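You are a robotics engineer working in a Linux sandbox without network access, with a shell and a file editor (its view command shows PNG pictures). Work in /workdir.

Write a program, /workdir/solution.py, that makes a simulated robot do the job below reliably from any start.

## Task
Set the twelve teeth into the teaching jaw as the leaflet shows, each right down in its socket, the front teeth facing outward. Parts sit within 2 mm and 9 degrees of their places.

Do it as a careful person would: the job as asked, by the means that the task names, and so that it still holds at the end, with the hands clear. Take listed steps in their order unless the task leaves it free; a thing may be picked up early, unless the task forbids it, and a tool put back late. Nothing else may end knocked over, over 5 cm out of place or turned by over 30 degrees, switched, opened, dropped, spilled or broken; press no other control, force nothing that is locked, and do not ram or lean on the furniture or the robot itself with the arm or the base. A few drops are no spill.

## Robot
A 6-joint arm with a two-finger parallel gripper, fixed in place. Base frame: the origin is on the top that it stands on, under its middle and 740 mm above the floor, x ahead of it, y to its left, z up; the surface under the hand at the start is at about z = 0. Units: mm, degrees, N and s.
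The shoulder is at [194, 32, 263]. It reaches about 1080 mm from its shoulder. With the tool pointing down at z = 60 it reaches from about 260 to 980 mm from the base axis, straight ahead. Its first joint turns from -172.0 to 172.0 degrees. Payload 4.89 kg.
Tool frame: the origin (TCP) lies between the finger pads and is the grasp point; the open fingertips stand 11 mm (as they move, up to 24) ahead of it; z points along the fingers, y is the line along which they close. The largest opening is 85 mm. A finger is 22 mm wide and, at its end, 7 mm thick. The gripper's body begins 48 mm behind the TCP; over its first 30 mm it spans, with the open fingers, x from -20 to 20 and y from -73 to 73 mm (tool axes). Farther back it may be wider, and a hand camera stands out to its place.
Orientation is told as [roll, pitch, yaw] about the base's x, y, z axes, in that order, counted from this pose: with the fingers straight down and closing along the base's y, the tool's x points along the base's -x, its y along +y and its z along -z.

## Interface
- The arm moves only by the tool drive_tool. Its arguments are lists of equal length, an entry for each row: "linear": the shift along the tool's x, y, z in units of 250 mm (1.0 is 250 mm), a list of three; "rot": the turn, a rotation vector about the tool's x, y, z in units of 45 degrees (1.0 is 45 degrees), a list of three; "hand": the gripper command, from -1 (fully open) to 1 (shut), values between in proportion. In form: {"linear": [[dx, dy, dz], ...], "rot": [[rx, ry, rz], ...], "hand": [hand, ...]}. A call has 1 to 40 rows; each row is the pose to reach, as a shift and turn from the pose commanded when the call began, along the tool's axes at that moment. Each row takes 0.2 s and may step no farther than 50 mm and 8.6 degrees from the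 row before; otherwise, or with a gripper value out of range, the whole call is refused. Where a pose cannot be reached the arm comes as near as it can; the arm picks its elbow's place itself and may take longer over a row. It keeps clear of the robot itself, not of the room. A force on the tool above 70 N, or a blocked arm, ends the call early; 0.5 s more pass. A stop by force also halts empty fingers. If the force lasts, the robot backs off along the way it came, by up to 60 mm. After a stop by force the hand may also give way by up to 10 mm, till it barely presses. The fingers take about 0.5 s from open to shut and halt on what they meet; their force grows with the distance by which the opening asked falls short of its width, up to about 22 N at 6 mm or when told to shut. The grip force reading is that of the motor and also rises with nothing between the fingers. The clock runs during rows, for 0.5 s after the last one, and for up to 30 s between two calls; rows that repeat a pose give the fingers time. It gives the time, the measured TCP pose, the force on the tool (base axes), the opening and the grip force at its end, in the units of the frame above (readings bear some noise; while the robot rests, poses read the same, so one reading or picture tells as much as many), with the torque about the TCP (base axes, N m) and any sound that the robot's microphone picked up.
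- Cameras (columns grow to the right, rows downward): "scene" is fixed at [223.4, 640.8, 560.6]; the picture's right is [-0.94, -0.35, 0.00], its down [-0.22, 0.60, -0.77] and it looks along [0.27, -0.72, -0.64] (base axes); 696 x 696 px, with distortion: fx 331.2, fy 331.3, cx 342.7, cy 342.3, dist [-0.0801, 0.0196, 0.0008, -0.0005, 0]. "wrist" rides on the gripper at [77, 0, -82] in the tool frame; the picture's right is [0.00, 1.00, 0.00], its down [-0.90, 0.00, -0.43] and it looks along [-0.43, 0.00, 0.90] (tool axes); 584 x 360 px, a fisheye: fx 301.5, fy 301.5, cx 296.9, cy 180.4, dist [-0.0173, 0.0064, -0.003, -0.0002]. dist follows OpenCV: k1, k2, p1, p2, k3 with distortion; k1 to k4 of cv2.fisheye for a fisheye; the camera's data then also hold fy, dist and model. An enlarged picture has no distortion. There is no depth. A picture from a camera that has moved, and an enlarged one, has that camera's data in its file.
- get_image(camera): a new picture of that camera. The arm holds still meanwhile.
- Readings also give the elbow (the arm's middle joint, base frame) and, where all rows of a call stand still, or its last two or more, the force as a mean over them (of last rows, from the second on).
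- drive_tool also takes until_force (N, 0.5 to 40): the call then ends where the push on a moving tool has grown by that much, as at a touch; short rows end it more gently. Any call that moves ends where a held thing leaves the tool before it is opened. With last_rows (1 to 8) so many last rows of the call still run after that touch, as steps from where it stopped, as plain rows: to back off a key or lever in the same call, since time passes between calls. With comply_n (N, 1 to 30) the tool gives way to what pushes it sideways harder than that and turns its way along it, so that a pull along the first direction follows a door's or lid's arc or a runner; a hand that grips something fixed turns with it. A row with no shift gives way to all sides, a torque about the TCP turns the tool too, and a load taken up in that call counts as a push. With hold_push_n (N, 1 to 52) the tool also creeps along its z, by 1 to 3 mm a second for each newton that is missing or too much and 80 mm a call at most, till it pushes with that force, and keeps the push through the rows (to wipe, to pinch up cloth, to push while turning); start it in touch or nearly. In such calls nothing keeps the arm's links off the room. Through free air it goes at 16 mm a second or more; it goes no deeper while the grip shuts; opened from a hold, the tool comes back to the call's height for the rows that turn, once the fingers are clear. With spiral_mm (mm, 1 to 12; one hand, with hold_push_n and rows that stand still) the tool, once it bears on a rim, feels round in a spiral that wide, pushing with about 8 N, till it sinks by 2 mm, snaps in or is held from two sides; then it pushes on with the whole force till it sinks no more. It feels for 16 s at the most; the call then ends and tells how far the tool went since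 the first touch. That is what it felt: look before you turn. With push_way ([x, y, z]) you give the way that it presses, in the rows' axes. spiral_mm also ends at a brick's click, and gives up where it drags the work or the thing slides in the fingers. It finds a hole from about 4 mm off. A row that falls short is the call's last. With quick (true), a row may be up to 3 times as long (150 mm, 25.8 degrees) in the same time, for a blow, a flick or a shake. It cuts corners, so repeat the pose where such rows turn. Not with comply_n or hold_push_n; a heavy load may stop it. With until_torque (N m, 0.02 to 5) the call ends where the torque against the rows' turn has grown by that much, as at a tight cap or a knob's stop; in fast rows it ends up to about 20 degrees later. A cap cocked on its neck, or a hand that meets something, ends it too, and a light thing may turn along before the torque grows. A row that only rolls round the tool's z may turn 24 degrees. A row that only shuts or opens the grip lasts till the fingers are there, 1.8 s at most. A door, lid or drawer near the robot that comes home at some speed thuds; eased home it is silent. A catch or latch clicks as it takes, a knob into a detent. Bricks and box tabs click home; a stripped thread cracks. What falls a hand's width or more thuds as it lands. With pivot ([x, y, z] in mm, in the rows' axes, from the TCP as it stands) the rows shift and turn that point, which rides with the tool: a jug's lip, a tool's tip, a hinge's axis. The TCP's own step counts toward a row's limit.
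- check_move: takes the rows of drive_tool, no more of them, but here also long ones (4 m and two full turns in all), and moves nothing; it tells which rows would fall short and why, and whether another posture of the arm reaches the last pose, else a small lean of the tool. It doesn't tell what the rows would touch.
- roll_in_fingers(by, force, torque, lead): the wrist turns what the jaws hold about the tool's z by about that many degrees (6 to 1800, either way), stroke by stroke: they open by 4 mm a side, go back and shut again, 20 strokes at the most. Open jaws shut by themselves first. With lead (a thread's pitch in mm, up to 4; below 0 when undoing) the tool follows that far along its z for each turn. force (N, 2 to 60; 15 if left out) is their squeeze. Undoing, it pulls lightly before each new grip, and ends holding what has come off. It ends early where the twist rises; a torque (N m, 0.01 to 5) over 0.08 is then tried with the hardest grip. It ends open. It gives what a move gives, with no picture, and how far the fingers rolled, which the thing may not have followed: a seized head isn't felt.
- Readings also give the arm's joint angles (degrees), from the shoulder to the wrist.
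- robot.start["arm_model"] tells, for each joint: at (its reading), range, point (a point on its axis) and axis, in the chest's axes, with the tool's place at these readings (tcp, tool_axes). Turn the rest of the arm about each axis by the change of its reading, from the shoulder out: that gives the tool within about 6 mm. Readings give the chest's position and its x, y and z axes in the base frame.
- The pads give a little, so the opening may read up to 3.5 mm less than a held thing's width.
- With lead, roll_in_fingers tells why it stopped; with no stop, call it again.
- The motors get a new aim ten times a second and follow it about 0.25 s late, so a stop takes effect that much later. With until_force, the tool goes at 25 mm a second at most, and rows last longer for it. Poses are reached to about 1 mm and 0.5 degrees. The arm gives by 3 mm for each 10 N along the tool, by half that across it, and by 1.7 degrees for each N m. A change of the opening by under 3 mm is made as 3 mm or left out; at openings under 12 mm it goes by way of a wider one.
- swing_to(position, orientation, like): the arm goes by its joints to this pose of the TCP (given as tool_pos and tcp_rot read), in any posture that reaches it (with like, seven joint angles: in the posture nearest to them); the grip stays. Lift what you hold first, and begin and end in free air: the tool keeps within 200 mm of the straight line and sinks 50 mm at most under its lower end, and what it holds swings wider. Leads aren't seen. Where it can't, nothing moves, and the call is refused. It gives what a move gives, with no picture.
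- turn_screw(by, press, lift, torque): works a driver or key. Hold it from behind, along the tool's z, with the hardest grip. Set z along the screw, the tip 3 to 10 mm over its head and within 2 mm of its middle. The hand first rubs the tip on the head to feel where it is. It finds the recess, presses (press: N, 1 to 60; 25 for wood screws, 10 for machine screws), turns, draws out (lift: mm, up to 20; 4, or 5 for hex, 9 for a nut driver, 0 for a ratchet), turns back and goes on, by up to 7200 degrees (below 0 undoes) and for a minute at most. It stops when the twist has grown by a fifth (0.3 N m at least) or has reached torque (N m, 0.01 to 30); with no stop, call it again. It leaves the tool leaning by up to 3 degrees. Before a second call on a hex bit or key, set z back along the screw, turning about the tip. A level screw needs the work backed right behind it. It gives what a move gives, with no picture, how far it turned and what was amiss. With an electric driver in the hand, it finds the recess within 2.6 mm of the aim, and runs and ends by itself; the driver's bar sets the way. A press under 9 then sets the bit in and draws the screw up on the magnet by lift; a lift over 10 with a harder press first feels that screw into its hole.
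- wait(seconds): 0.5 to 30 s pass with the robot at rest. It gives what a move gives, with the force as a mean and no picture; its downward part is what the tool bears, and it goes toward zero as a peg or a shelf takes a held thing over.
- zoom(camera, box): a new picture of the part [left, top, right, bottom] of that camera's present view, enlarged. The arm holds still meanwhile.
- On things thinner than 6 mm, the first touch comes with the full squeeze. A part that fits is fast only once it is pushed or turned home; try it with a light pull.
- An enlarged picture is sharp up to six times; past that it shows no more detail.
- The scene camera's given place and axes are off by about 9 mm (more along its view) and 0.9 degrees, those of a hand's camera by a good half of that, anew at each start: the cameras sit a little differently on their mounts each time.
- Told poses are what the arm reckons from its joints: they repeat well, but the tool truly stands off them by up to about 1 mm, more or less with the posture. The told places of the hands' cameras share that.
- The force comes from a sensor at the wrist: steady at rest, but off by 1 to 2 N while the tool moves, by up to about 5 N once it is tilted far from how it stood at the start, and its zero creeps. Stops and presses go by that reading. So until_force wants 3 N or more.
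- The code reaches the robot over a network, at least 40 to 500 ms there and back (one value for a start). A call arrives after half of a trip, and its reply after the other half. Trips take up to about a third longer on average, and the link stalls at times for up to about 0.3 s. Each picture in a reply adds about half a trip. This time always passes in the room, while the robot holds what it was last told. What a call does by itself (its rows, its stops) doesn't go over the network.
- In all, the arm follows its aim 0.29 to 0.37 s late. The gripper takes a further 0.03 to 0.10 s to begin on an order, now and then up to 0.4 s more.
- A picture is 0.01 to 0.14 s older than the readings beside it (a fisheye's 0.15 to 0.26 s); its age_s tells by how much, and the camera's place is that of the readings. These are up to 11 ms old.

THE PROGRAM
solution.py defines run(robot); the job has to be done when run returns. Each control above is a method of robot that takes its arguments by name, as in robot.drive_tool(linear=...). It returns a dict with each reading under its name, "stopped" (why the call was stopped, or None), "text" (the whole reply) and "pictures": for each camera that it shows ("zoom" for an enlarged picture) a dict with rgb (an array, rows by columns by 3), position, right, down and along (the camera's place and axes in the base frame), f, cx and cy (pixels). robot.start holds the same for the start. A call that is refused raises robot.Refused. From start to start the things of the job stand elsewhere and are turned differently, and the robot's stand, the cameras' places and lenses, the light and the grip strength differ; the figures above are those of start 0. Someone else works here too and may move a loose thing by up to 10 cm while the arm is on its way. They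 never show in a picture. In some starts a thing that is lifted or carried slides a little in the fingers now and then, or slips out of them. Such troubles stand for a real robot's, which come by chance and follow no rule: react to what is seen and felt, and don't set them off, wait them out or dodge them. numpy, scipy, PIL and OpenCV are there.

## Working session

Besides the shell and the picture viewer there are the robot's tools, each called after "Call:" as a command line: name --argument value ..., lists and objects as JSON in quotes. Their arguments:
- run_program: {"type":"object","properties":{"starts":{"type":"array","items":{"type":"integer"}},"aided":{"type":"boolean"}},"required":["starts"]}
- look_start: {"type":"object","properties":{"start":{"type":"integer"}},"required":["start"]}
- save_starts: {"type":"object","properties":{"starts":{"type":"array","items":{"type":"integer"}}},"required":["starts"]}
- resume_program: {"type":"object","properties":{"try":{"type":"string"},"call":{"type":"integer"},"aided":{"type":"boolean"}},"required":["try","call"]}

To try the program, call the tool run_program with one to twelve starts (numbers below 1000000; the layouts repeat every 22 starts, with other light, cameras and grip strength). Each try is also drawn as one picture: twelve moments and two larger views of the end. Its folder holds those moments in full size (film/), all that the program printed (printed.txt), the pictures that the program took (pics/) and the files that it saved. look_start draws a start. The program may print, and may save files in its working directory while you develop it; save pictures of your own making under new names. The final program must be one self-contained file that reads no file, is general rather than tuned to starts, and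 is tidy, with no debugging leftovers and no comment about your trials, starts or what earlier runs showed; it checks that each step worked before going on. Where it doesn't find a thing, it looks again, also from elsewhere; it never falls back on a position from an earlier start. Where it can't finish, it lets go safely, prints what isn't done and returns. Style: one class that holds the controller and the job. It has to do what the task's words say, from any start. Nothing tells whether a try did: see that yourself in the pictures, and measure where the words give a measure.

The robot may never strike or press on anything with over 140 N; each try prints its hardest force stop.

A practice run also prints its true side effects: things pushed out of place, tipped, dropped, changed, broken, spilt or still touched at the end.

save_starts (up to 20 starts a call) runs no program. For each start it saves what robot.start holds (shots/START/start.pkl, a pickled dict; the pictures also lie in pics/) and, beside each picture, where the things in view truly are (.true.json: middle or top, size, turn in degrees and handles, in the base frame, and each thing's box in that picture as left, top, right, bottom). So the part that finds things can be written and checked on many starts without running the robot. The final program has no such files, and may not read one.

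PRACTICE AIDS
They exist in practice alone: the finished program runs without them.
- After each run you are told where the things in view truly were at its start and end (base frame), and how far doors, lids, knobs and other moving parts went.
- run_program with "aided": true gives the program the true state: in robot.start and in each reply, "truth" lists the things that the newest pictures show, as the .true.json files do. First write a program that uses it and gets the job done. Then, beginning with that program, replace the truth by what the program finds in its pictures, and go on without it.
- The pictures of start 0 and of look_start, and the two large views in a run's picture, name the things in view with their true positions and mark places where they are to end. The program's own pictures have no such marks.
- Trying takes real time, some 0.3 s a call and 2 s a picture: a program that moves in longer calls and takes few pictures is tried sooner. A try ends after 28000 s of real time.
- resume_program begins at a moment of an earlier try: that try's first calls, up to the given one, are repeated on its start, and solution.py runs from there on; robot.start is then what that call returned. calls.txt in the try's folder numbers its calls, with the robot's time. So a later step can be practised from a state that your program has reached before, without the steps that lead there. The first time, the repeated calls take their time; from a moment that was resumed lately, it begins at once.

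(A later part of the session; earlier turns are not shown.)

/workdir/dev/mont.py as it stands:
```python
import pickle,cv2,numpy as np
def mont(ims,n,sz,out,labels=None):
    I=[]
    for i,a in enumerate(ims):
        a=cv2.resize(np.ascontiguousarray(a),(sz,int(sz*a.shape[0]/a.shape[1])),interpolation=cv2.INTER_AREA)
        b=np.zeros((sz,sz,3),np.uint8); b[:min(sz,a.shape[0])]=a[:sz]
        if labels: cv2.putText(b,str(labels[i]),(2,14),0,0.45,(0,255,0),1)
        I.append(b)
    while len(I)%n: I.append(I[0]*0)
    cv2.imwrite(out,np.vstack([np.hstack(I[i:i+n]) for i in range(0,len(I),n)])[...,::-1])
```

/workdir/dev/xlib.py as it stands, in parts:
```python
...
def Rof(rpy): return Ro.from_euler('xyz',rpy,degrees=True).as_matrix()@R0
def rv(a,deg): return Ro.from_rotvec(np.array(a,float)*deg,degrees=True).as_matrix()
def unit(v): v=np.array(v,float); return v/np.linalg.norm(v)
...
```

View /workdir/m1.png

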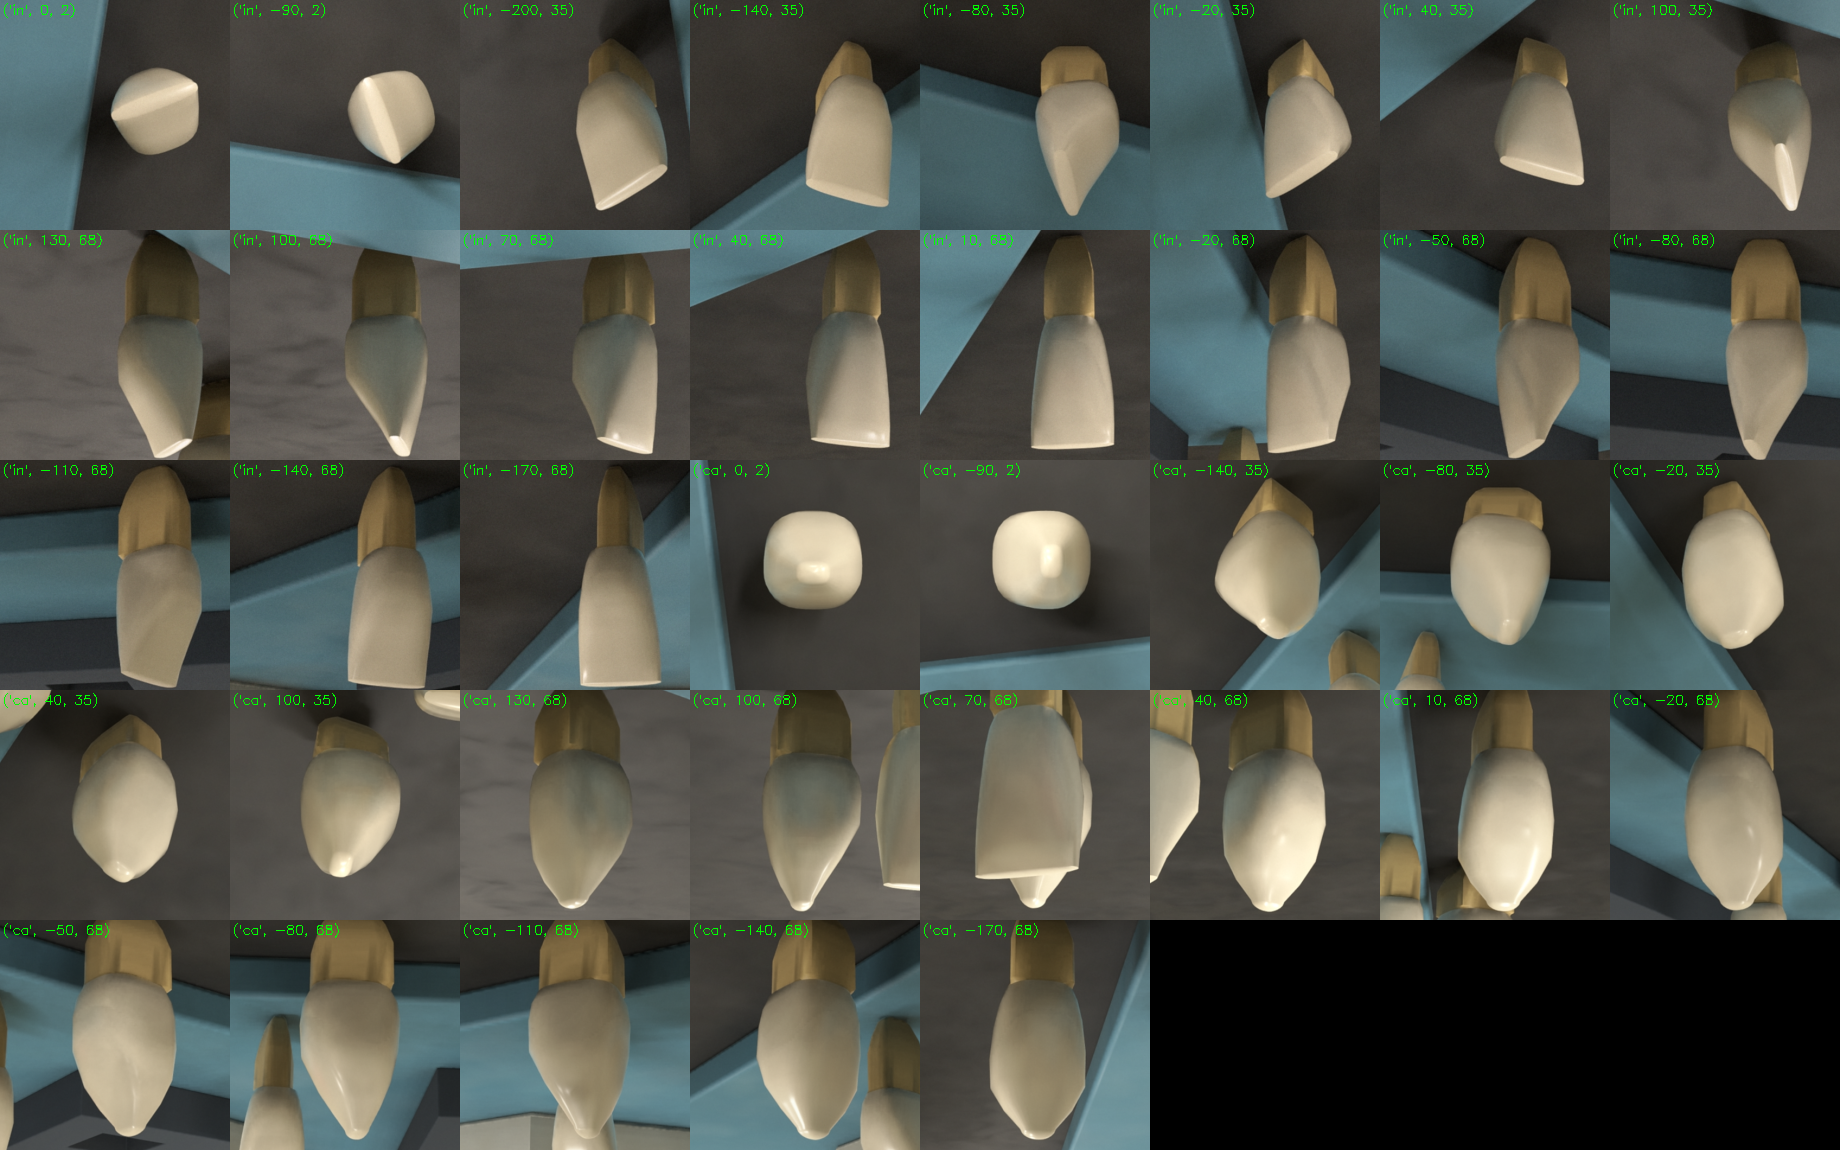

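View /workdir/m2.png

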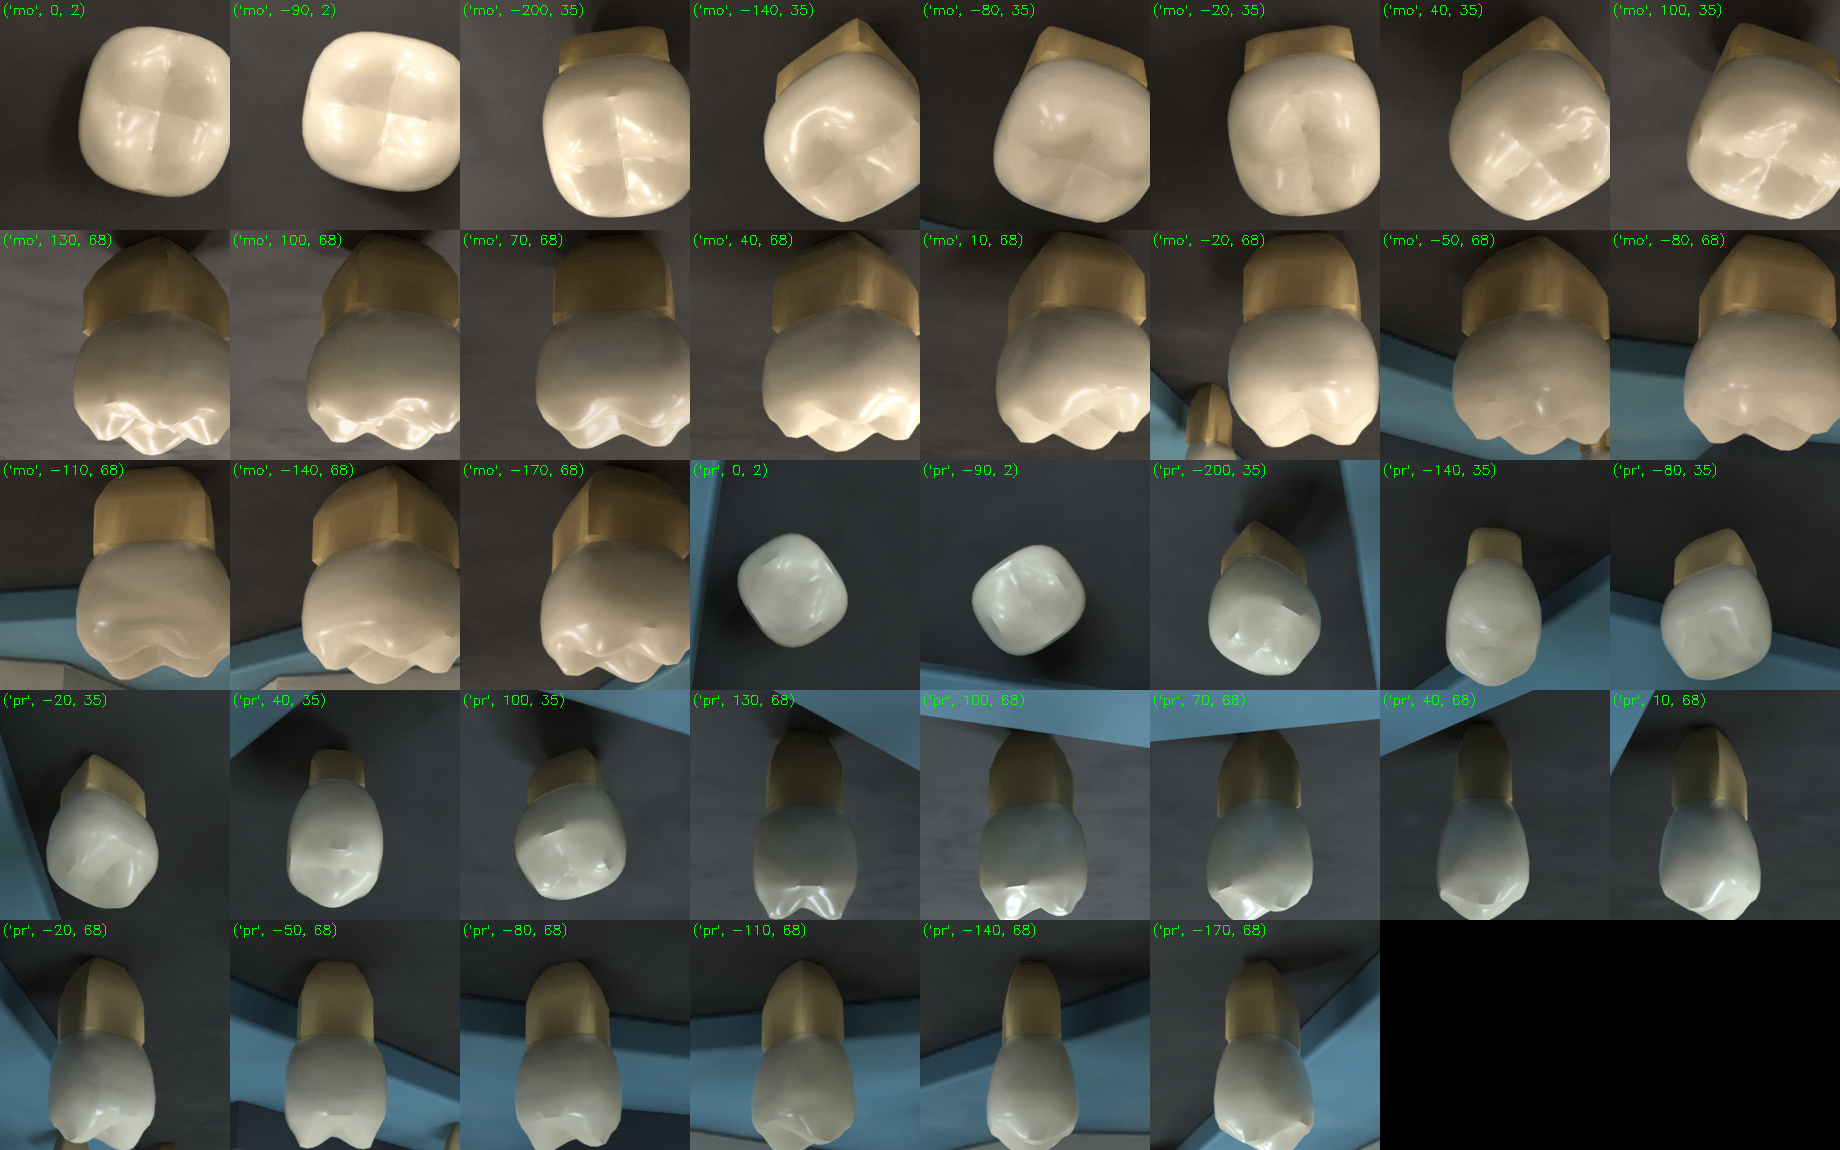

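```bash
cd /workdir; cat > dev/j1.py <<'E'
import sys; sys.path.insert(0,'dev')
from mont import *; from xlib import *
def proj(pic,P):
    c=(P-pic['position'])@np.c_[pic['right'],pic['down'],pic['along']]
    return c[...,:2]/c[...,2:]*pic['f']+[pic['cx'],pic['cy']]
ims=[]
for s in (1,14,2):
  L=pickle.load(open(f'runs/005_start{s}/log.pkl','rb'))
  for l in L:
    if l['tag'][0]!='jaw': continue
    j=[t for t in l['truth'] if t['name']=='teaching jaw'][0]
    g=np.arange(-120,120,.25); X_,Y_=np.meshgrid(g,-g)
    P=np.stack([X_,Y_,X_*0+5],-1)@rv(Z,j['yaw']).T+j['centre']
    uv=proj(l['pic'],P).astype(np.float32)
    ims.append(cv2.remap(l['pic']['rgb'],uv[...,0],uv[...,1],cv2.INTER_LINEAR))
    if s==1:
        pic=l['pic'];R=Rof(l['rpy']);print(l['tag'],np.round(R.T@(pic['position']-l['p']),2),np.round(R.T@pic['along'],4),np.round(R.T@pic['right'],4),np.round(l['p']-l['cp'],2), np.round(Ro.from_matrix(R.T@l['cR']).as_rotvec(degrees=True),2),pic['f'])
mont([ims[i] for i in (1,2,5,10,16,19)],3,560,'m1.png')
E
python3 dev/j1.py
```

```text
('jaw', -30, 25) [ 76.87   0.71 -81.13] [-0.4304  0.0012  0.9027] [-0.      1.     -0.0014] [-0.15 -0.27  0.39] [-0.1  -0.03  0.1 ] 566.4
('jaw', -90, 5) [ 77.01   0.16 -81.17] [-4.303e-01  3.000e-04  9.027e-01] [ 3.e-04  1.e+00 -2.e-04] [-0.6  -0.09 -0.35] [-0.13 -0.03 -0.19] 566.4
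('jaw', -90, 40) [ 76.91   0.32 -81.62] [-4.290e-01  7.000e-04  9.033e-01] [-6.e-04  1.e+00 -1.e-03] [-0.2   0.1  -0.51] [-0.07  0.07  0.1 ] 566.4
('jaw', -150, 25) [ 76.85   0.14 -81.17] [-4.294e-01 -8.000e-04  9.031e-01] [9.0e-04 1.0e+00 1.3e-03] [-0.05  0.33  0.09] [ 0.    0.07 -0.1 ] 566.4
('jaw', 150, 20) [ 76.82   0.17 -81.27] [-4.297e-01 -9.000e-04  9.031e-01] [9.0e-04 1.0e+00 1.4e-03] [-0.02  0.56 -0.24] [ 0.11  0.27 -0.1 ] 624.0
('jaw', 90, 10) [ 76.93   0.23 -81.3 ] [-4.308e-01  3.000e-04  9.025e-01] [8.e-04 1.e+00 0.e+00] [-0.3   0.17 -0.17] [-0.15 -0.03 -0.19] 624.0
('jaw', 30, 20) [ 76.94   0.23 -81.2 ] [-0.4313  0.0011  0.9021] [ 6.0e-04  1.0e+00 -1.1e-03] [-0.08  0.26 -0.24] [-0.   -0.03  0.  ] 624.0
('jaw', -60, 45) [ 7.684e+01  6.000e-02 -8.124e+01] [-0.4294  0.0011  0.9031] [-0.      0.9999 -0.0012] [-0.07  0.48 -0.11] [ 0.1  -0.13 -0.  ] 566.4
('jaw', -120, 45) [ 77.13   0.1  -81.5 ] [-0.4294  0.0014  0.9031] [ 9.000e-04  9.999e-01 -1.100e-03] [-0.63  0.28 -0.71] [-0.2   0.07  0.28] 566.4
```

View /workdir/m1.png

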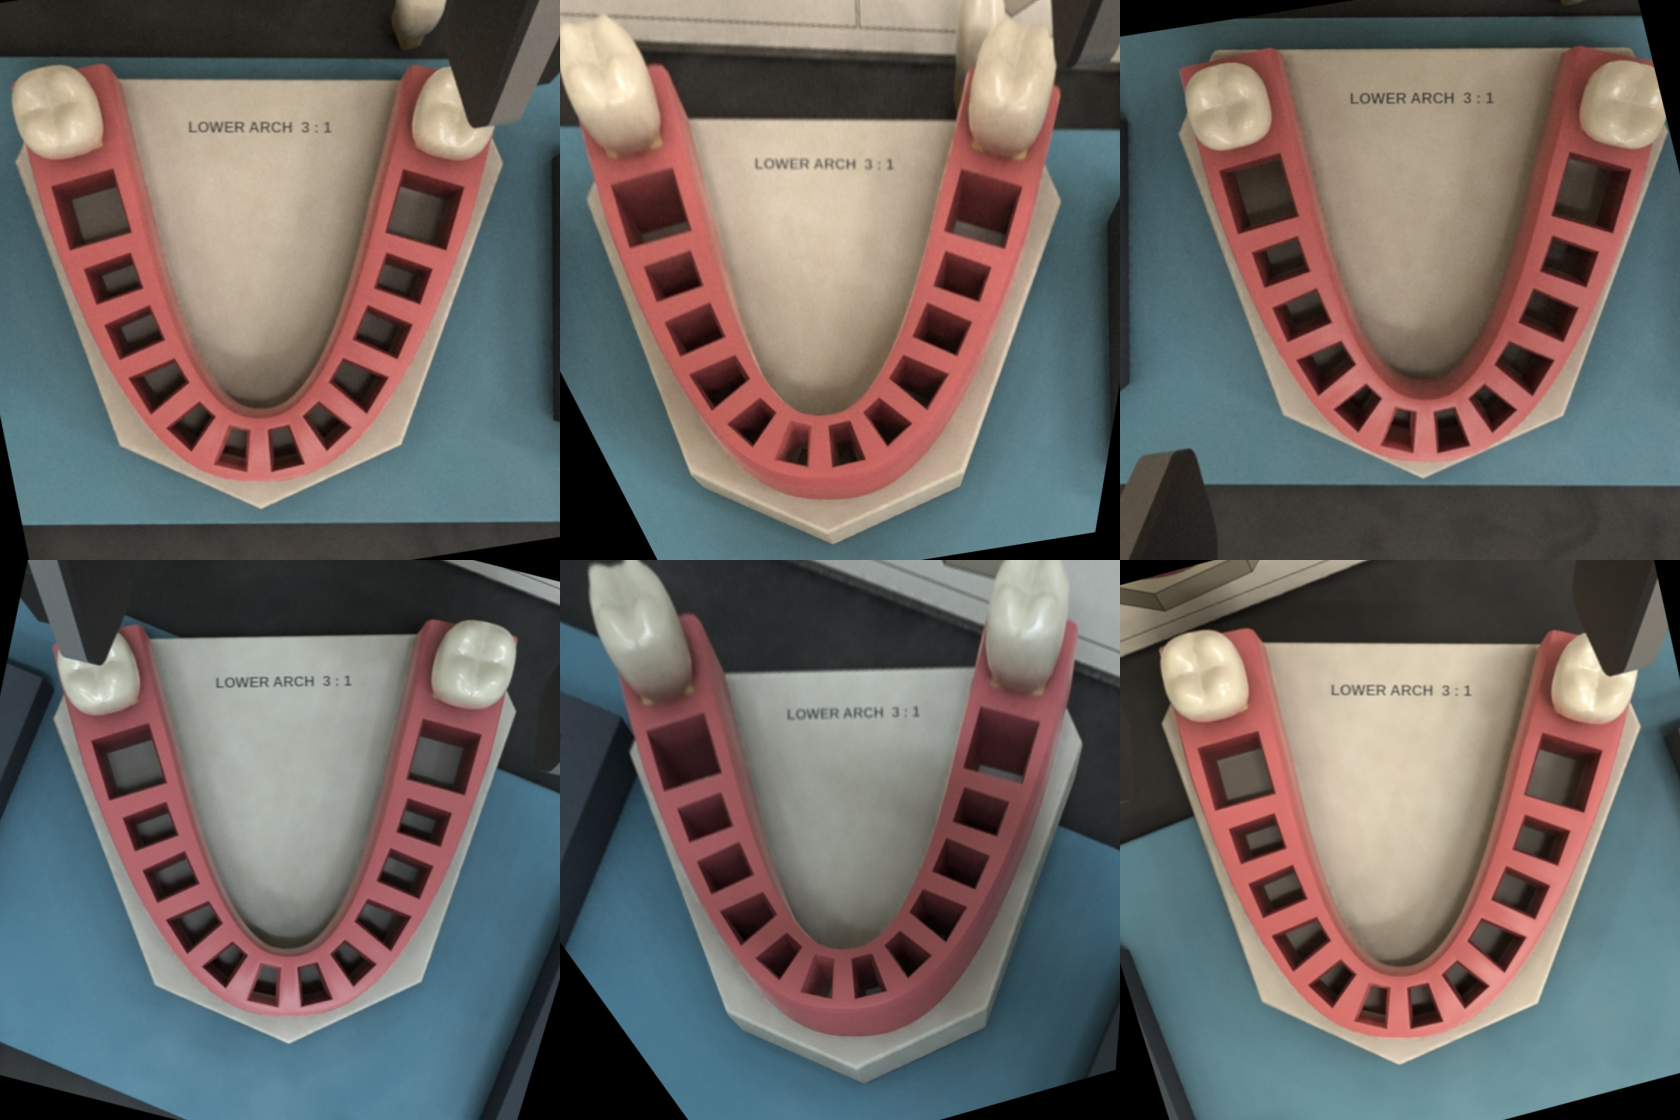

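```bash
cd /workdir; cat > dev/j2.py <<'E'
import sys; sys.path.insert(0,'dev')
from mont import *; from xlib import *
from scipy.optimize import least_squares
from scipy.ndimage import map_coordinates, gaussian_filter
def cam(pic,e):
    C=np.c_[pic['right'],pic['down'],pic['along']]
    U,_,V=np.linalg.svd(C); C=U@V
    return pic['position']+C@e[:3], C@rv(e[3:6],1)
def proj(pic,P,e=np.zeros(6)):
    o,C=cam(pic,e); c=(P-o)@C
    return c[...,:2]/c[...,2:]*pic['f']+[pic['cx'],pic['cy']]
def rect(l,e,pose,res=.25):
    g=np.arange(-120,120,res); X_,Y_=np.meshgrid(g,g)
    P=np.stack([X_,Y_,X_*0],-1)@rv(Z,pose[3]).T+pose[:3]
    uv=proj(l['pic'],P,e).astype(np.float32)
    return cv2.remap(l['pic']['rgb'],uv[...,0],uv[...,1],cv2.INTER_LINEAR)
def holes(im):
    f=cv2.GaussianBlur(im.astype(np.float32),(0,0),1); red=f[...,0]-f[...,1]
    m=(red>0.62*np.percentile(red[red>30],80)).astype(np.uint8)
    cs,h=cv2.findContours(m,cv2.RETR_CCOMP,cv2.CHAIN_APPROX_NONE); Q=[]
    for c,hh in zip(cs,h[0]):
        if hh[3]>=0 and 100<cv2.contourArea(c)/16<1000:
            q=cv2.approxPolyN(cv2.convexHull(c),4)[0]*.25-120; Q.append(q)
    return Q
if __name__=='__main__':
    R=[]
    for s in (1,14,2):
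        L=[l for l in pickle.load(open(f'runs/005_start{s}/log.pkl','rb')) if l['tag'][0]=='jaw']
        j=[t for t in L[0]['truth'] if t['name']=='teaching jaw'][0]
        R.append((L,np.array([*j['centre'][:2],48,j['yaw']])))
    Q=holes(rect(R[0][0][1],np.zeros(6),R[0][1])); print(len(Q))
    c0=np.mean([q.mean(0) for q in Q],0)[0]
    H=sorted([q-[c0,0] for q in Q if q.mean(0)[0]>c0],key=lambda q:q.mean(0)[1])
    def order(q):
        c=q.mean(0); out=unit(c-[0,max(c[1]+20,-35)]); t=np.array([-out[1],out[0]])
        a=np.arctan2((q-c)@out,(q-c)@t); return q[np.argsort(a)]
    H=np.array([order(q) for q in H])
    def full(H): return np.concatenate([H,(H*[-1,1])[:,[1,0,3,2]]])
    def cen(Q): return np.array([q.mean(0) for q in Q])
    # coarse
    obs=[]
    for k,(L,pose) in enumerate(R):
        for l in L:
            Q=holes(rect(l,np.zeros(6),pose)); M=full(H).mean(1)
            if len(Q)<6: print('few',k,l['tag'],len(Q)); continue
            C=cen(Q); best=max(((np.exp(-(np.linalg.norm(C[:,None]-M-d,axis=2).min(1)/3)**2).sum(),tuple(d)) for d in (C[:,None]-M).reshape(-1,2) if np.linalg.norm(d)<18))[1]
            D=np.linalg.norm(C[:,None]-M-best,axis=2)
            ok=D.min(1)<4
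            uv=proj(l['pic'],np.c_[C,C[:,0]*0]@rv(Z,pose[3]).T+pose[:3])
            obs.append((k,l,D.argmin(1)[ok],uv[ok]))
    def W(P,pose): return np.concatenate([P,P[...,:1]*0],-1)@rv(Z,pose[3]).T+pose[:3]
    x0=np.concatenate([np.r_[np.zeros(6),r[1]] for r in R]+[H.ravel()])
    def f(x):
        M=full(x[30:].reshape(6,4,2)).mean(1)
        return np.concatenate([(proj(l['pic'],W(M[i],x[k*10+6:k*10+10]),x[k*10:k*10+6])-uv).ravel() for k,l,i,uv in obs]+[(x-x0)*.01])
    x=least_squares(f,x0,loss='soft_l1').x; print(np.round(x[:30].reshape(3,10),2),np.std(f(x)))
    for it,rng in enumerate((4,2.5,2,2)):
        E=[]
        for k,(L,_) in enumerate(R):
            for l in L:
                M=full(x[30:].reshape(6,4,2)); uv=proj(l['pic'],W(M,x[k*10+6:k*10+10]),x[k*10:k*10+6])
                a=uv; b=np.roll(uv,-1,1); t=np.linspace(.2,.8,5)[:,None]
                p=a[:,:,None]+(b-a)[:,:,None]*t; d=(b-a)/np.linalg.norm(b-a,axis=-1,keepdims=True); n=d[...,::-1]*[1,-1]
                n*=np.sign(((a+b)/2-uv.mean(1,keepdims=True))*n).sum(-1,keepdims=True)*0+np.sign((((a+b)/2-uv.mean(1,keepdims=True))*n).sum(-1,keepdims=True))
                s=np.arange(-rng,rng+.01,.25); S=p[:,:,:,None]+n[:,:,None,None]*s[:,None]
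                im=gaussian_filter(l['pic']['rgb'][...,0].astype(float),.7)
                v=map_coordinates(im,[S[...,1],S[...,0]],order=3).mean(2); g=np.gradient(v,axis=-1)
                i=g.argmax(-1); ii=np.clip(i,1,len(s)-2); tk=lambda o:np.take_along_axis(g,(ii+o)[...,None],-1)[...,0]
                off=s[ii]+.25*.5*(tk(-1)-tk(1))/(tk(-1)-2*tk(0)+tk(1)-1e-9)
                ok=(i==ii)&(tk(0)>1.5)
                E.append((k,l,ok,((a+b)/2+n*off[...,None]),n))
        def f2(x,ret=False):
            M=full(x[30:].reshape(6,4,2)); o=[]
            for k,l,ok,p,n in E:
                uv=proj(l['pic'],W(M,x[k*10+6:k*10+10]),x[k*10:k*10+6]); a=uv;b=np.roll(uv,-1,1)
                o.append((((a+b)/2-p)*n).sum(-1)[ok])
            if ret: return o
            return np.concatenate(o+[(x-x0)*.003])
        # edge directions: two samples per edge
        E2=[]
        for k,l,ok,p,n in E:
            M=full(x[30:].reshape(6,4,2)); uv=proj(l['pic'],W(M,x[k*10+6:k*10+10]),x[k*10:k*10+6]); a=uv;b=np.roll(uv,-1,1)
            t=np.array([.2,.35,.5,.65,.8])[:,None]; p=a[:,:,None]+(b-a)[:,:,None]*t
            s=np.arange(-rng,rng+.01,.25); S=p[:,:,:,None]+n[:,:,None,None]*s[:,None]
            im=gaussian_filter(l['pic']['rgb'][...,0].astype(float),.8)
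            v=map_coordinates(im,[S[...,1],S[...,0]],order=3); g=np.gradient(v,axis=-1)
            i=g.argmax(-1); ii=np.clip(i,1,len(s)-2); tk=lambda o:np.take_along_axis(g,(ii+o)[...,None],-1)[...,0]
            off=s[ii]+.25*.5*(tk(-1)-tk(1))/(tk(-1)-2*tk(0)+tk(1)-1e-9); ok=(i==ii)&(tk(0)>1.5)
            E2.append((k,l,ok,p+n[:,:,None]*off[...,None],n))
        def f3(x,ret=False):
            M=full(x[30:].reshape(6,4,2)); o=[]
            for k,l,ok,p,n in E2:
                uv=proj(l['pic'],W(M,x[k*10+6:k*10+10]),x[k*10:k*10+6]); a=uv;b=np.roll(uv,-1,1)
                o.append(((a[:,:,None]+(b-a)[:,:,None]*t-p)*n[:,:,None]).sum(-1)[ok])
            if ret: return o
            return np.concatenate(o+[(x-x0)*.003])
        x=least_squares(f3,x,loss='soft_l1',f_scale=.5).x
        print(np.round(x[:30].reshape(3,10),2),np.round([np.std(o) for o in f3(x,True)],2))
    H=x[30:].reshape(6,4,2); print(np.round(H,2).tolist())
    for q in H:
        e=np.roll(q,-1,0)-q; print(np.round(q.mean(0),2),np.round(np.linalg.norm(e,axis=1),2),np.round(np.degrees(np.arctan2(e[:,1],e[:,0]))%180,1))
    pickle.dump(x,open('dev/jawfit.pkl','wb'))
    im=rect(R[0][0][1],x[:6],x[6:10],.2)
    for q in full(H): cv2.polylines(im,[np.int32((q+120)*5*16)],True,(0,255,0),1,cv2.LINE_AA,4)
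    cv2.imwrite('m1.png',im[...,::-1])
E
python3 dev/j2.py
```

```text
12
[[-5.8500e+00  5.5000e-01  1.3410e+01 -4.0000e-01 -8.8000e-01 -3.0000e-01
   4.2568e+02 -3.0328e+02  4.9340e+01  1.7132e+02]
 [ 1.3900e+00 -4.0300e+00 -1.4300e+00 -4.4000e-01  2.1000e-01  8.9000e-01
   4.7102e+02 -3.6024e+02  4.9780e+01 -1.6605e+02]
 [-6.0000e-02  2.3500e+00  8.8100e+00 -4.0000e-01 -2.8000e-01 -3.3000e-01
   5.7553e+02 -2.6662e+02  4.9250e+01  1.6496e+02]] 0.5217321252016571
[[-5.9800e+00 -6.0000e-02  9.4700e+00 -5.1000e-01 -8.7000e-01 -3.5000e-01
   4.2585e+02 -3.0304e+02  4.9880e+01  1.7137e+02]
 [ 5.7000e-01 -4.0300e+00 -5.7000e+00 -4.0000e-01  3.8000e-01  5.5000e-01
   4.7102e+02 -3.6004e+02  5.0350e+01 -1.6570e+02]
 [-1.0000e-02  2.0800e+00  4.7700e+00 -4.5000e-01 -2.9000e-01 -2.9000e-01
   5.7574e+02 -2.6641e+02  4.9780e+01  1.6495e+02]] [0.3  0.28 0.23 0.34 0.2  0.3  0.26 0.28 0.28 0.32 0.31 0.34 0.39 0.35
 0.35 0.21 0.21 0.18 0.3  0.51 0.49 0.43 0.28 0.4  0.35 0.29 0.23]
[[-6.0000e+00 -8.0000e-02  9.3500e+00 -5.2000e-01 -8.7000e-01 -3.5000e-01
   4.2585e+02 -3.0305e+02  4.9890e+01  1.7137e+02]
 [ 5.7000e-01 -4.0400e+00 -5.8100e+00 -4.0000e-01  3.8000e-01  5.5000e-01
   4.7102e+02 -3.6005e+02  5.0350e+01 -1.6570e+02]
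 [ 1.0000e-02  2.0600e+00  4.6600e+00 -4.5000e-01 -2.9000e-01 -2.9000e-01
   5.7574e+02 -2.6641e+02  4.9780e+01  1.6495e+02]] [0.3  0.21 0.36 0.34 0.2  0.3  0.18 0.31 0.29 0.32 0.21 0.34 0.32 0.35
 0.31 0.2  0.22 0.17 0.3  0.41 0.52 0.43 0.28 0.41 0.3  0.3  0.23]
[[-5.9700e+00 -7.0000e-02  9.3000e+00 -5.2000e-01 -8.7000e-01 -3.5000e-01
   4.2586e+02 -3.0304e+02  4.9890e+01  1.7137e+02]
 [ 5.6000e-01 -4.0300e+00 -5.8600e+00 -4.0000e-01  3.8000e-01  5.5000e-01
   4.7102e+02 -3.6004e+02  5.0350e+01 -1.6570e+02]
 [ 2.0000e-02  2.0600e+00  4.6200e+00 -4.5000e-01 -2.9000e-01 -2.9000e-01
   5.7574e+02 -2.6640e+02  4.9770e+01  1.6495e+02]] [0.3  0.22 0.29 0.32 0.21 0.25 0.18 0.28 0.29 0.32 0.17 0.34 0.25 0.35
 0.21 0.2  0.21 0.17 0.3  0.29 0.52 0.43 0.28 0.37 0.3  0.29 0.23]
[[-5.9700e+00 -7.0000e-02  9.2900e+00 -5.2000e-01 -8.7000e-01 -3.5000e-01
   4.2586e+02 -3.0304e+02  4.9890e+01  1.7137e+02]
 [ 5.6000e-01 -4.0300e+00 -5.8800e+00 -4.0000e-01  3.8000e-01  5.5000e-01
   4.7102e+02 -3.6004e+02  5.0350e+01 -1.6570e+02]
 [ 2.0000e-02  2.0600e+00  4.6000e+00 -4.5000e-01 -2.9000e-01 -2.9000e-01
   5.7574e+02 -2.6641e+02  4.9770e+01  1.6495e+02]] [0.3  0.18 0.27 0.32 0.21 0.25 0.18 0.28 0.29 0.32 0.17 0.34 0.25 0.35
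 0.21 0.2  0.21 0.17 0.3  0.26 0.52 0.43 0.28 0.37 0.3  0.29 0.23]
[[[3.57, -62.01], [12.31, -60.02], [18.52, -76.04], [4.96, -79.17]], [[17.78, -56.59], [24.35, -50.4], [37.84, -61.17], [27.66, -70.69]], [[28.49, -42.52], [34.48, -32.73], [53.19, -40.71], [44.09, -55.54]], [[38.4, -25.16], [44.59, -10.95], [63.03, -19.09], [56.78, -33.2]], [[47.29, -4.03], [52.38, 10.58], [71.39, 3.86], [66.22, -10.72]], [[51.95, 18.78], [59.48, 44.95], [84.68, 37.65], [77.12, 11.5]]]
[  9.84 -69.31] [ 8.96 17.18 13.91 17.21] [ 12.8 111.2  13.   94.6]
[ 26.91 -59.71] [ 9.03 17.26 13.94 17.22] [ 43.2 141.4  43.1 125. ]
[ 40.06 -42.88] [11.48 20.34 17.4  20.31] [ 58.6 156.9  58.5 140.2]
[ 50.7 -22.1] [15.49 20.16 15.43 20.06] [ 66.5 156.2  66.1 156.4]
[59.32 -0.08] [15.47 20.17 15.47 20.08] [ 70.8 160.6  70.5 160.6]
[68.31 28.22] [27.23 26.23 27.22 26.21] [ 73.9 163.8  73.9 163.9]
```

View /workdir/m1.png

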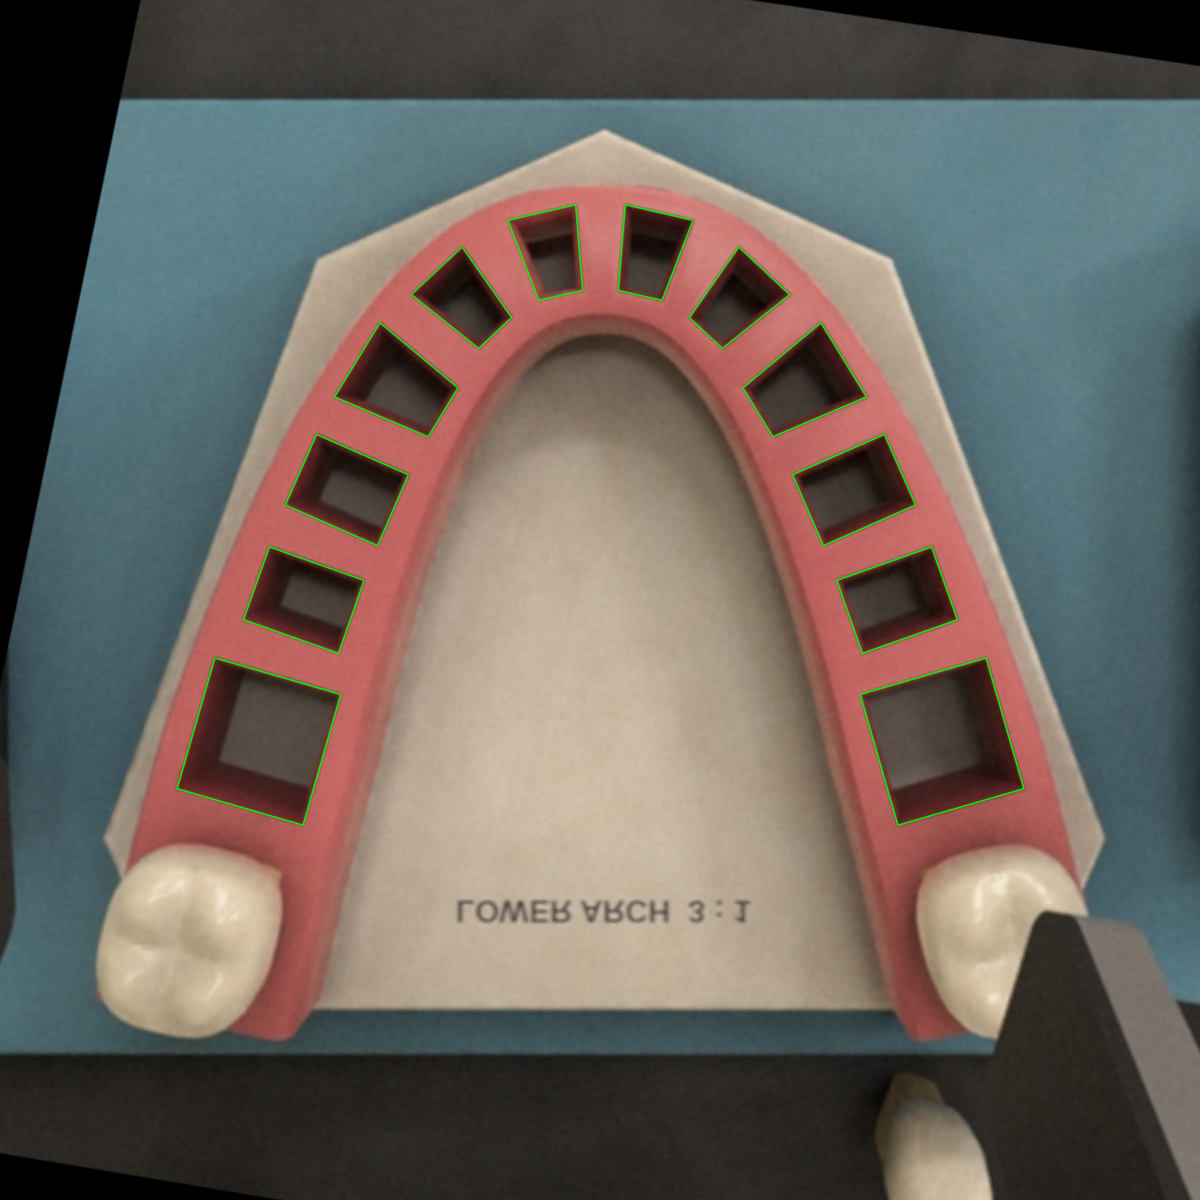

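```bash
cd /workdir; cat > dev/t1.py <<'E'
import sys; sys.path.insert(0,'dev')
from j2 import *
np.set_printoptions(suppress=True,linewidth=160,precision=2)
xj=pickle.load(open('dev/jawfit.pkl','rb'))
A=np.linspace(0,2*np.pi,32,endpoint=False)
INIT={
'in':(0,1,[(0,2.5,1.8,4.5),(4,4.5,3,6.5),(10,6,3.7,7.7),(19,6,3.7,7.7)],[(20,5,-7,7,3),(23,6.5,-8,8,3),(28,7.5,-8.5,8.5,3),(33,8,-8,7.5,3),(38,8.3,-7,4.5,3),(43,8.5,-5.5,1.5,3),(47,8.5,-4,-1,3),(48,8,-3.5,-1.5,3)]),
'ca':(2,2,[(0,3.5,2.5,5.5),(4,6,4,8),(10,7.8,5,9.2),(19,7.8,5,9.2)],[(20,6.5,-8,8,3),(23,8,-9.5,9.5,3),(28,9.5,-10.5,10.5,3),(34,10,-10,10,3),(40,10,-9,7,3),(46,7.5,-7,3,3),(51,3.5,-4,0,3),(53,2,-3,-1,3)]),
'pr':(1,14,[(0,4,4,6),(4,5.5,5.5,8),(10,7,7,9.3),(19,7,7,9.3)],[(20,6.5,-8.5,8.5,3),(23,8,-10,10,3),(28,9.5,-11.5,11.5,3),(33,10,-11.5,11.5,3),(37,10,-11,11,3),(40,9,-10,10,3),(43,5,-8.5,8.5,3),(45,2,-7,6,3)]),
'mo':(0,1,[(0,9,9,8.5),(4,11,11,10.5),(10,12.8,12.8,12.3),(19,12.8,12.8,12.3)],[(20,12.5,-12,12,3),(23,14.5,-13.5,13.5,3),(27,15.5,-15,15,3),(31,16,-15,15,3),(35,15.8,-14.5,14.5,3),(38,15,-13.5,13.5,3),(41,12,-11,11,4),(43,9,-8.5,8.5,5)])}
def shape(root,crown):
    r=np.array([[(xf,-y,z),(-xf,-y,z),(xb,y,z),(-xb,y,z)] for z,xf,xb,y in root]).reshape(-1,3)
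    c=np.concatenate([np.c_[a*np.sign(np.cos(A))*abs(np.cos(A))**(2/n),(f+b)/2+(b-f)/2*np.sign(np.sin(A))*abs(np.sin(A))**(2/n),A*0+z] for z,a,f,b,n in crown])
    return np.concatenate([r,c]),len(r)
def contour(uv,nr,step=5):
    H=[cv2.convexHull(uv[:nr].astype(np.float32),returnPoints=False)[:,0],nr+cv2.convexHull(uv[nr:].astype(np.float32),returnPoints=False)[:,0]]
    out=[]
    for k,h in enumerate(H):
        a=uv[h]; d=np.roll(a,-1,0)-a; L=np.linalg.norm(d,axis=1); cs=np.r_[0,np.cumsum(L)]; s=np.arange(0,cs[-1],step)
        i=np.searchsorted(cs,s,'right')-1; t=(s-cs[i])/L[i]; p=a[i]+d[i]*t[:,None]; n=d[i][:,::-1]*[1,-1]/L[i][:,None]
        n*=np.sign(((p-a.mean(0))*n).sum(1))[:,None]
        o=uv[H[1-k]].astype(np.float32); keep=np.array([cv2.pointPolygonTest(o,tuple(map(float,q)),True)<-2 for q in p])
        out.append((h[i][keep],np.roll(h,-1)[i][keep],t[keep],p[keep],n[keep]))
    return [np.concatenate(x) for x in zip(*out)]
def edges(im,p,n,rng):
    s=np.arange(-rng,rng+.01,.5); S=p[:,None]+n[:,None]*s[:,None]
    v=np.stack([map_coordinates(im[...,c],[S[...,1],S[...,0]],order=1) for c in range(3)],-1)
    g=np.linalg.norm(np.gradient(v,axis=1),axis=-1); i=(g*np.exp(-.5*(s/rng)**2)).argmax(1); ii=np.clip(i,1,len(s)-2); r=np.arange(len(p))
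    off=s[ii]+np.clip(.25*(g[r,ii-1]-g[r,ii+1])/(g[r,ii-1]-2*g[r,ii]+g[r,ii+1]-1e-9),-.5,.5)
    return p+n*off[:,None],(i==ii)&(g[r,ii]>1.2)
if __name__=='__main__':
  OUT={};IM=[]
  for nm,(k,s,root,crown) in INIT.items():
    L=[l for l in pickle.load(open(f'runs/005_start{s}/log.pkl','rb')) if l['tag'][0]==nm and l['tag']!=('ca',70,68)]; e=xj[k*10:k*10+6]
    t=min(L[0]['truth'],key=lambda t:np.linalg.norm(t['centre']-L[0]['t']))
    root=np.array(root,float);crown=np.array(crown,float)
    x0=np.r_[t['centre'][:2],0,t['yaw'],root.ravel(),crown.ravel(),np.zeros(2*len(L))]; n1=4+root.size;n2=n1+crown.size
    w=np.r_[.01,.01,30,.01,np.tile([1,.05,.05,.05],len(root)),np.tile([3,.1,.1,.1,2],len(crown)),np.ones(2*len(L))*1]; w[4]=30
    def model(x):
        V,nr=shape(x[4:n1].reshape(-1,4),x[n1:n2].reshape(-1,5)); return V@rv(Z,x[3]).T+x[:3],nr
    ims=[cv2.GaussianBlur(l['pic']['rgb'].astype(np.float32),(0,0),1) for l in L]; x=x0.copy()
    for rng in (12,10,8,6,5,4,3,3,3):
        V,nr=model(x); E=[]
        for m,(l,im) in enumerate(zip(L,ims)):
            i,j,tt,p,n=contour(proj(l['pic'],V,e)+x[n2+2*m:n2+2*m+2],nr); q,ok=edges(im,p,n,rng); E.append((i[ok],j[ok],tt[ok,None],q[ok],n[ok],cam(l['pic'],e)))
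        def f(x):
            V,nr=model(x); o=[]
            for m,(l,(i,j,tt,q,n,(oo,C))) in enumerate(zip(L,E)):
                c=(V[i]*(1-tt)+V[j]*tt-oo)@C; pic=l['pic']
                o.append(((c[:,:2]/c[:,2:]*pic['f']+[pic['cx'],pic['cy']]+x[n2+2*m:n2+2*m+2]-q)*n).sum(1))
            r=np.concatenate(o); sc=rng/4
            return np.r_[r/(1+(r/sc)**2)**.25,(x-x0)*w]
        x=least_squares(f,x,max_nfev=6).x
    print(nm,t['centre'],t['yaw'],x[:4],np.median(abs(f(x))),np.std(x[n2:])); print(x[4:n1].reshape(-1,4)); print(x[n1:n2].reshape(-1,5))
    OUT[nm]=(x[4:n1].reshape(-1,4),x[n1:n2].reshape(-1,5))
    V,nr=model(x)
    for m in (0,3,10,12,13,15):
        l=L[m]; im=l['pic']['rgb'].copy(); uv=proj(l['pic'],V,e)+x[n2+2*m:n2+2*m+2]
        for q in contour(uv,nr,7)[3]: cv2.circle(im,tuple(np.int32(q*16)),16,(255,0,0),-1,cv2.LINE_AA,4)
        c=np.int32(uv.mean(0)); IM.append(cv2.getRectSubPix(im,(460,460),tuple(map(float,(uv.max(0)+uv.min(0))/2))))
  mont(IM,6,310,'m1.png'); pickle.dump(OUT,open('dev/toothfit.pkl','wb'))
E
time python3 dev/t1.py
```

```text
in [644.0, -209.0, 24.0] -70.0 [ 644.14 -209.     -0.07  -69.65] 0.3183668488216877 2.0959963765091736
[[-0.06  2.73  1.57  3.57]
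 [ 4.96  4.23  2.41  5.64]
 [10.13  5.15  2.86  6.97]
 [20.22  5.15  2.91  6.93]]
[[20.56  5.51 -7.47  7.39  3.05]
 [23.06  6.42 -8.24  8.42  3.  ]
 [26.9   7.12 -8.67  8.78  2.93]
 [32.54  7.91 -8.11  8.28  2.9 ]
 [37.92  8.35 -7.09  4.78  2.89]
 [43.16  8.49 -5.66  1.37  2.79]
 [47.19  8.38 -4.24 -1.32  2.53]
 [47.45  7.38 -3.88 -1.2   2.75]]
ca [659.0, -63.0, 27.0] 90.0 [659.06 -62.37  -0.05  89.49] 0.3042397812941291 1.4789728737944563
[[-0.09  3.59  2.22  4.16]
 [ 4.27  5.39  3.37  6.58]
 [10.06  6.27  3.98  8.5 ]
 [20.17  6.59  4.22  8.28]]
[[ 20.13   7.18  -8.89   8.86   2.74]
 [ 23.46   8.47 -10.05  10.34   2.97]
 [ 27.74   9.34 -10.65  10.89   2.9 ]
 [ 34.73  10.08 -10.09  10.36   2.86]
 [ 41.91   9.95  -8.25   6.5    2.84]
 [ 46.64   7.49  -6.48   3.47   2.76]
 [ 51.     3.5   -4.    -0.     3.  ]
 [ 52.93   2.4   -3.38  -0.22   2.93]]
pr [596.0, -205.0, 22.0] -56.0 [ 595.81 -206.21    0.09  -56.42] 0.3238683045331017 1.262411975278402
[[ 0.05  3.01  3.04  4.19]
 [ 5.15  4.82  4.86  6.81]
 [10.26  6.05  6.08  8.25]
 [20.34  6.    6.03  8.3 ]]
[[ 20.     6.56  -8.6    8.74   3.1 ]
 [ 23.68   8.15 -10.8   10.85   2.93]
 [ 27.79   9.39 -11.52  11.55   3.01]
 [ 33.95  10.38 -11.82  11.81   2.87]
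 [ 38.13  10.24 -11.27  11.24   2.86]
 [ 40.22   9.52 -10.11  10.12   2.89]
 [ 43.73   4.35  -8.49   8.42   4.65]
 [ 44.93   1.92  -7.99   8.     4.19]]
mo [561.0, -150.0, 22.0] -11.0 [ 560.67 -149.91    0.02  -11.16] 0.4580410605073393 1.9841223006387958
[[-0.02  6.05  6.02  5.8 ]
 [ 3.88  9.02  9.08  8.9 ]
 [ 9.91 11.57 11.63 11.13]
 [20.06 11.24 11.25 11.46]]
[[ 20.    12.52 -12.15  12.08   2.91]
 [ 23.46  14.63 -14.28  14.28   2.91]
 [ 27.46  15.85 -15.21  15.18   2.94]
 [ 32.24  16.45 -15.51  15.52   2.87]
 [ 36.82  16.25 -14.98  14.93   2.86]
 [ 38.92  14.01 -13.87  16.83   3.21]
 [ 39.98  14.65 -13.1   15.76   3.06]
 [ 42.99  10.24  -9.54   9.66   7.01]]
real	0m20.444s
user	0m37.653s
sys	0m0.247s
```

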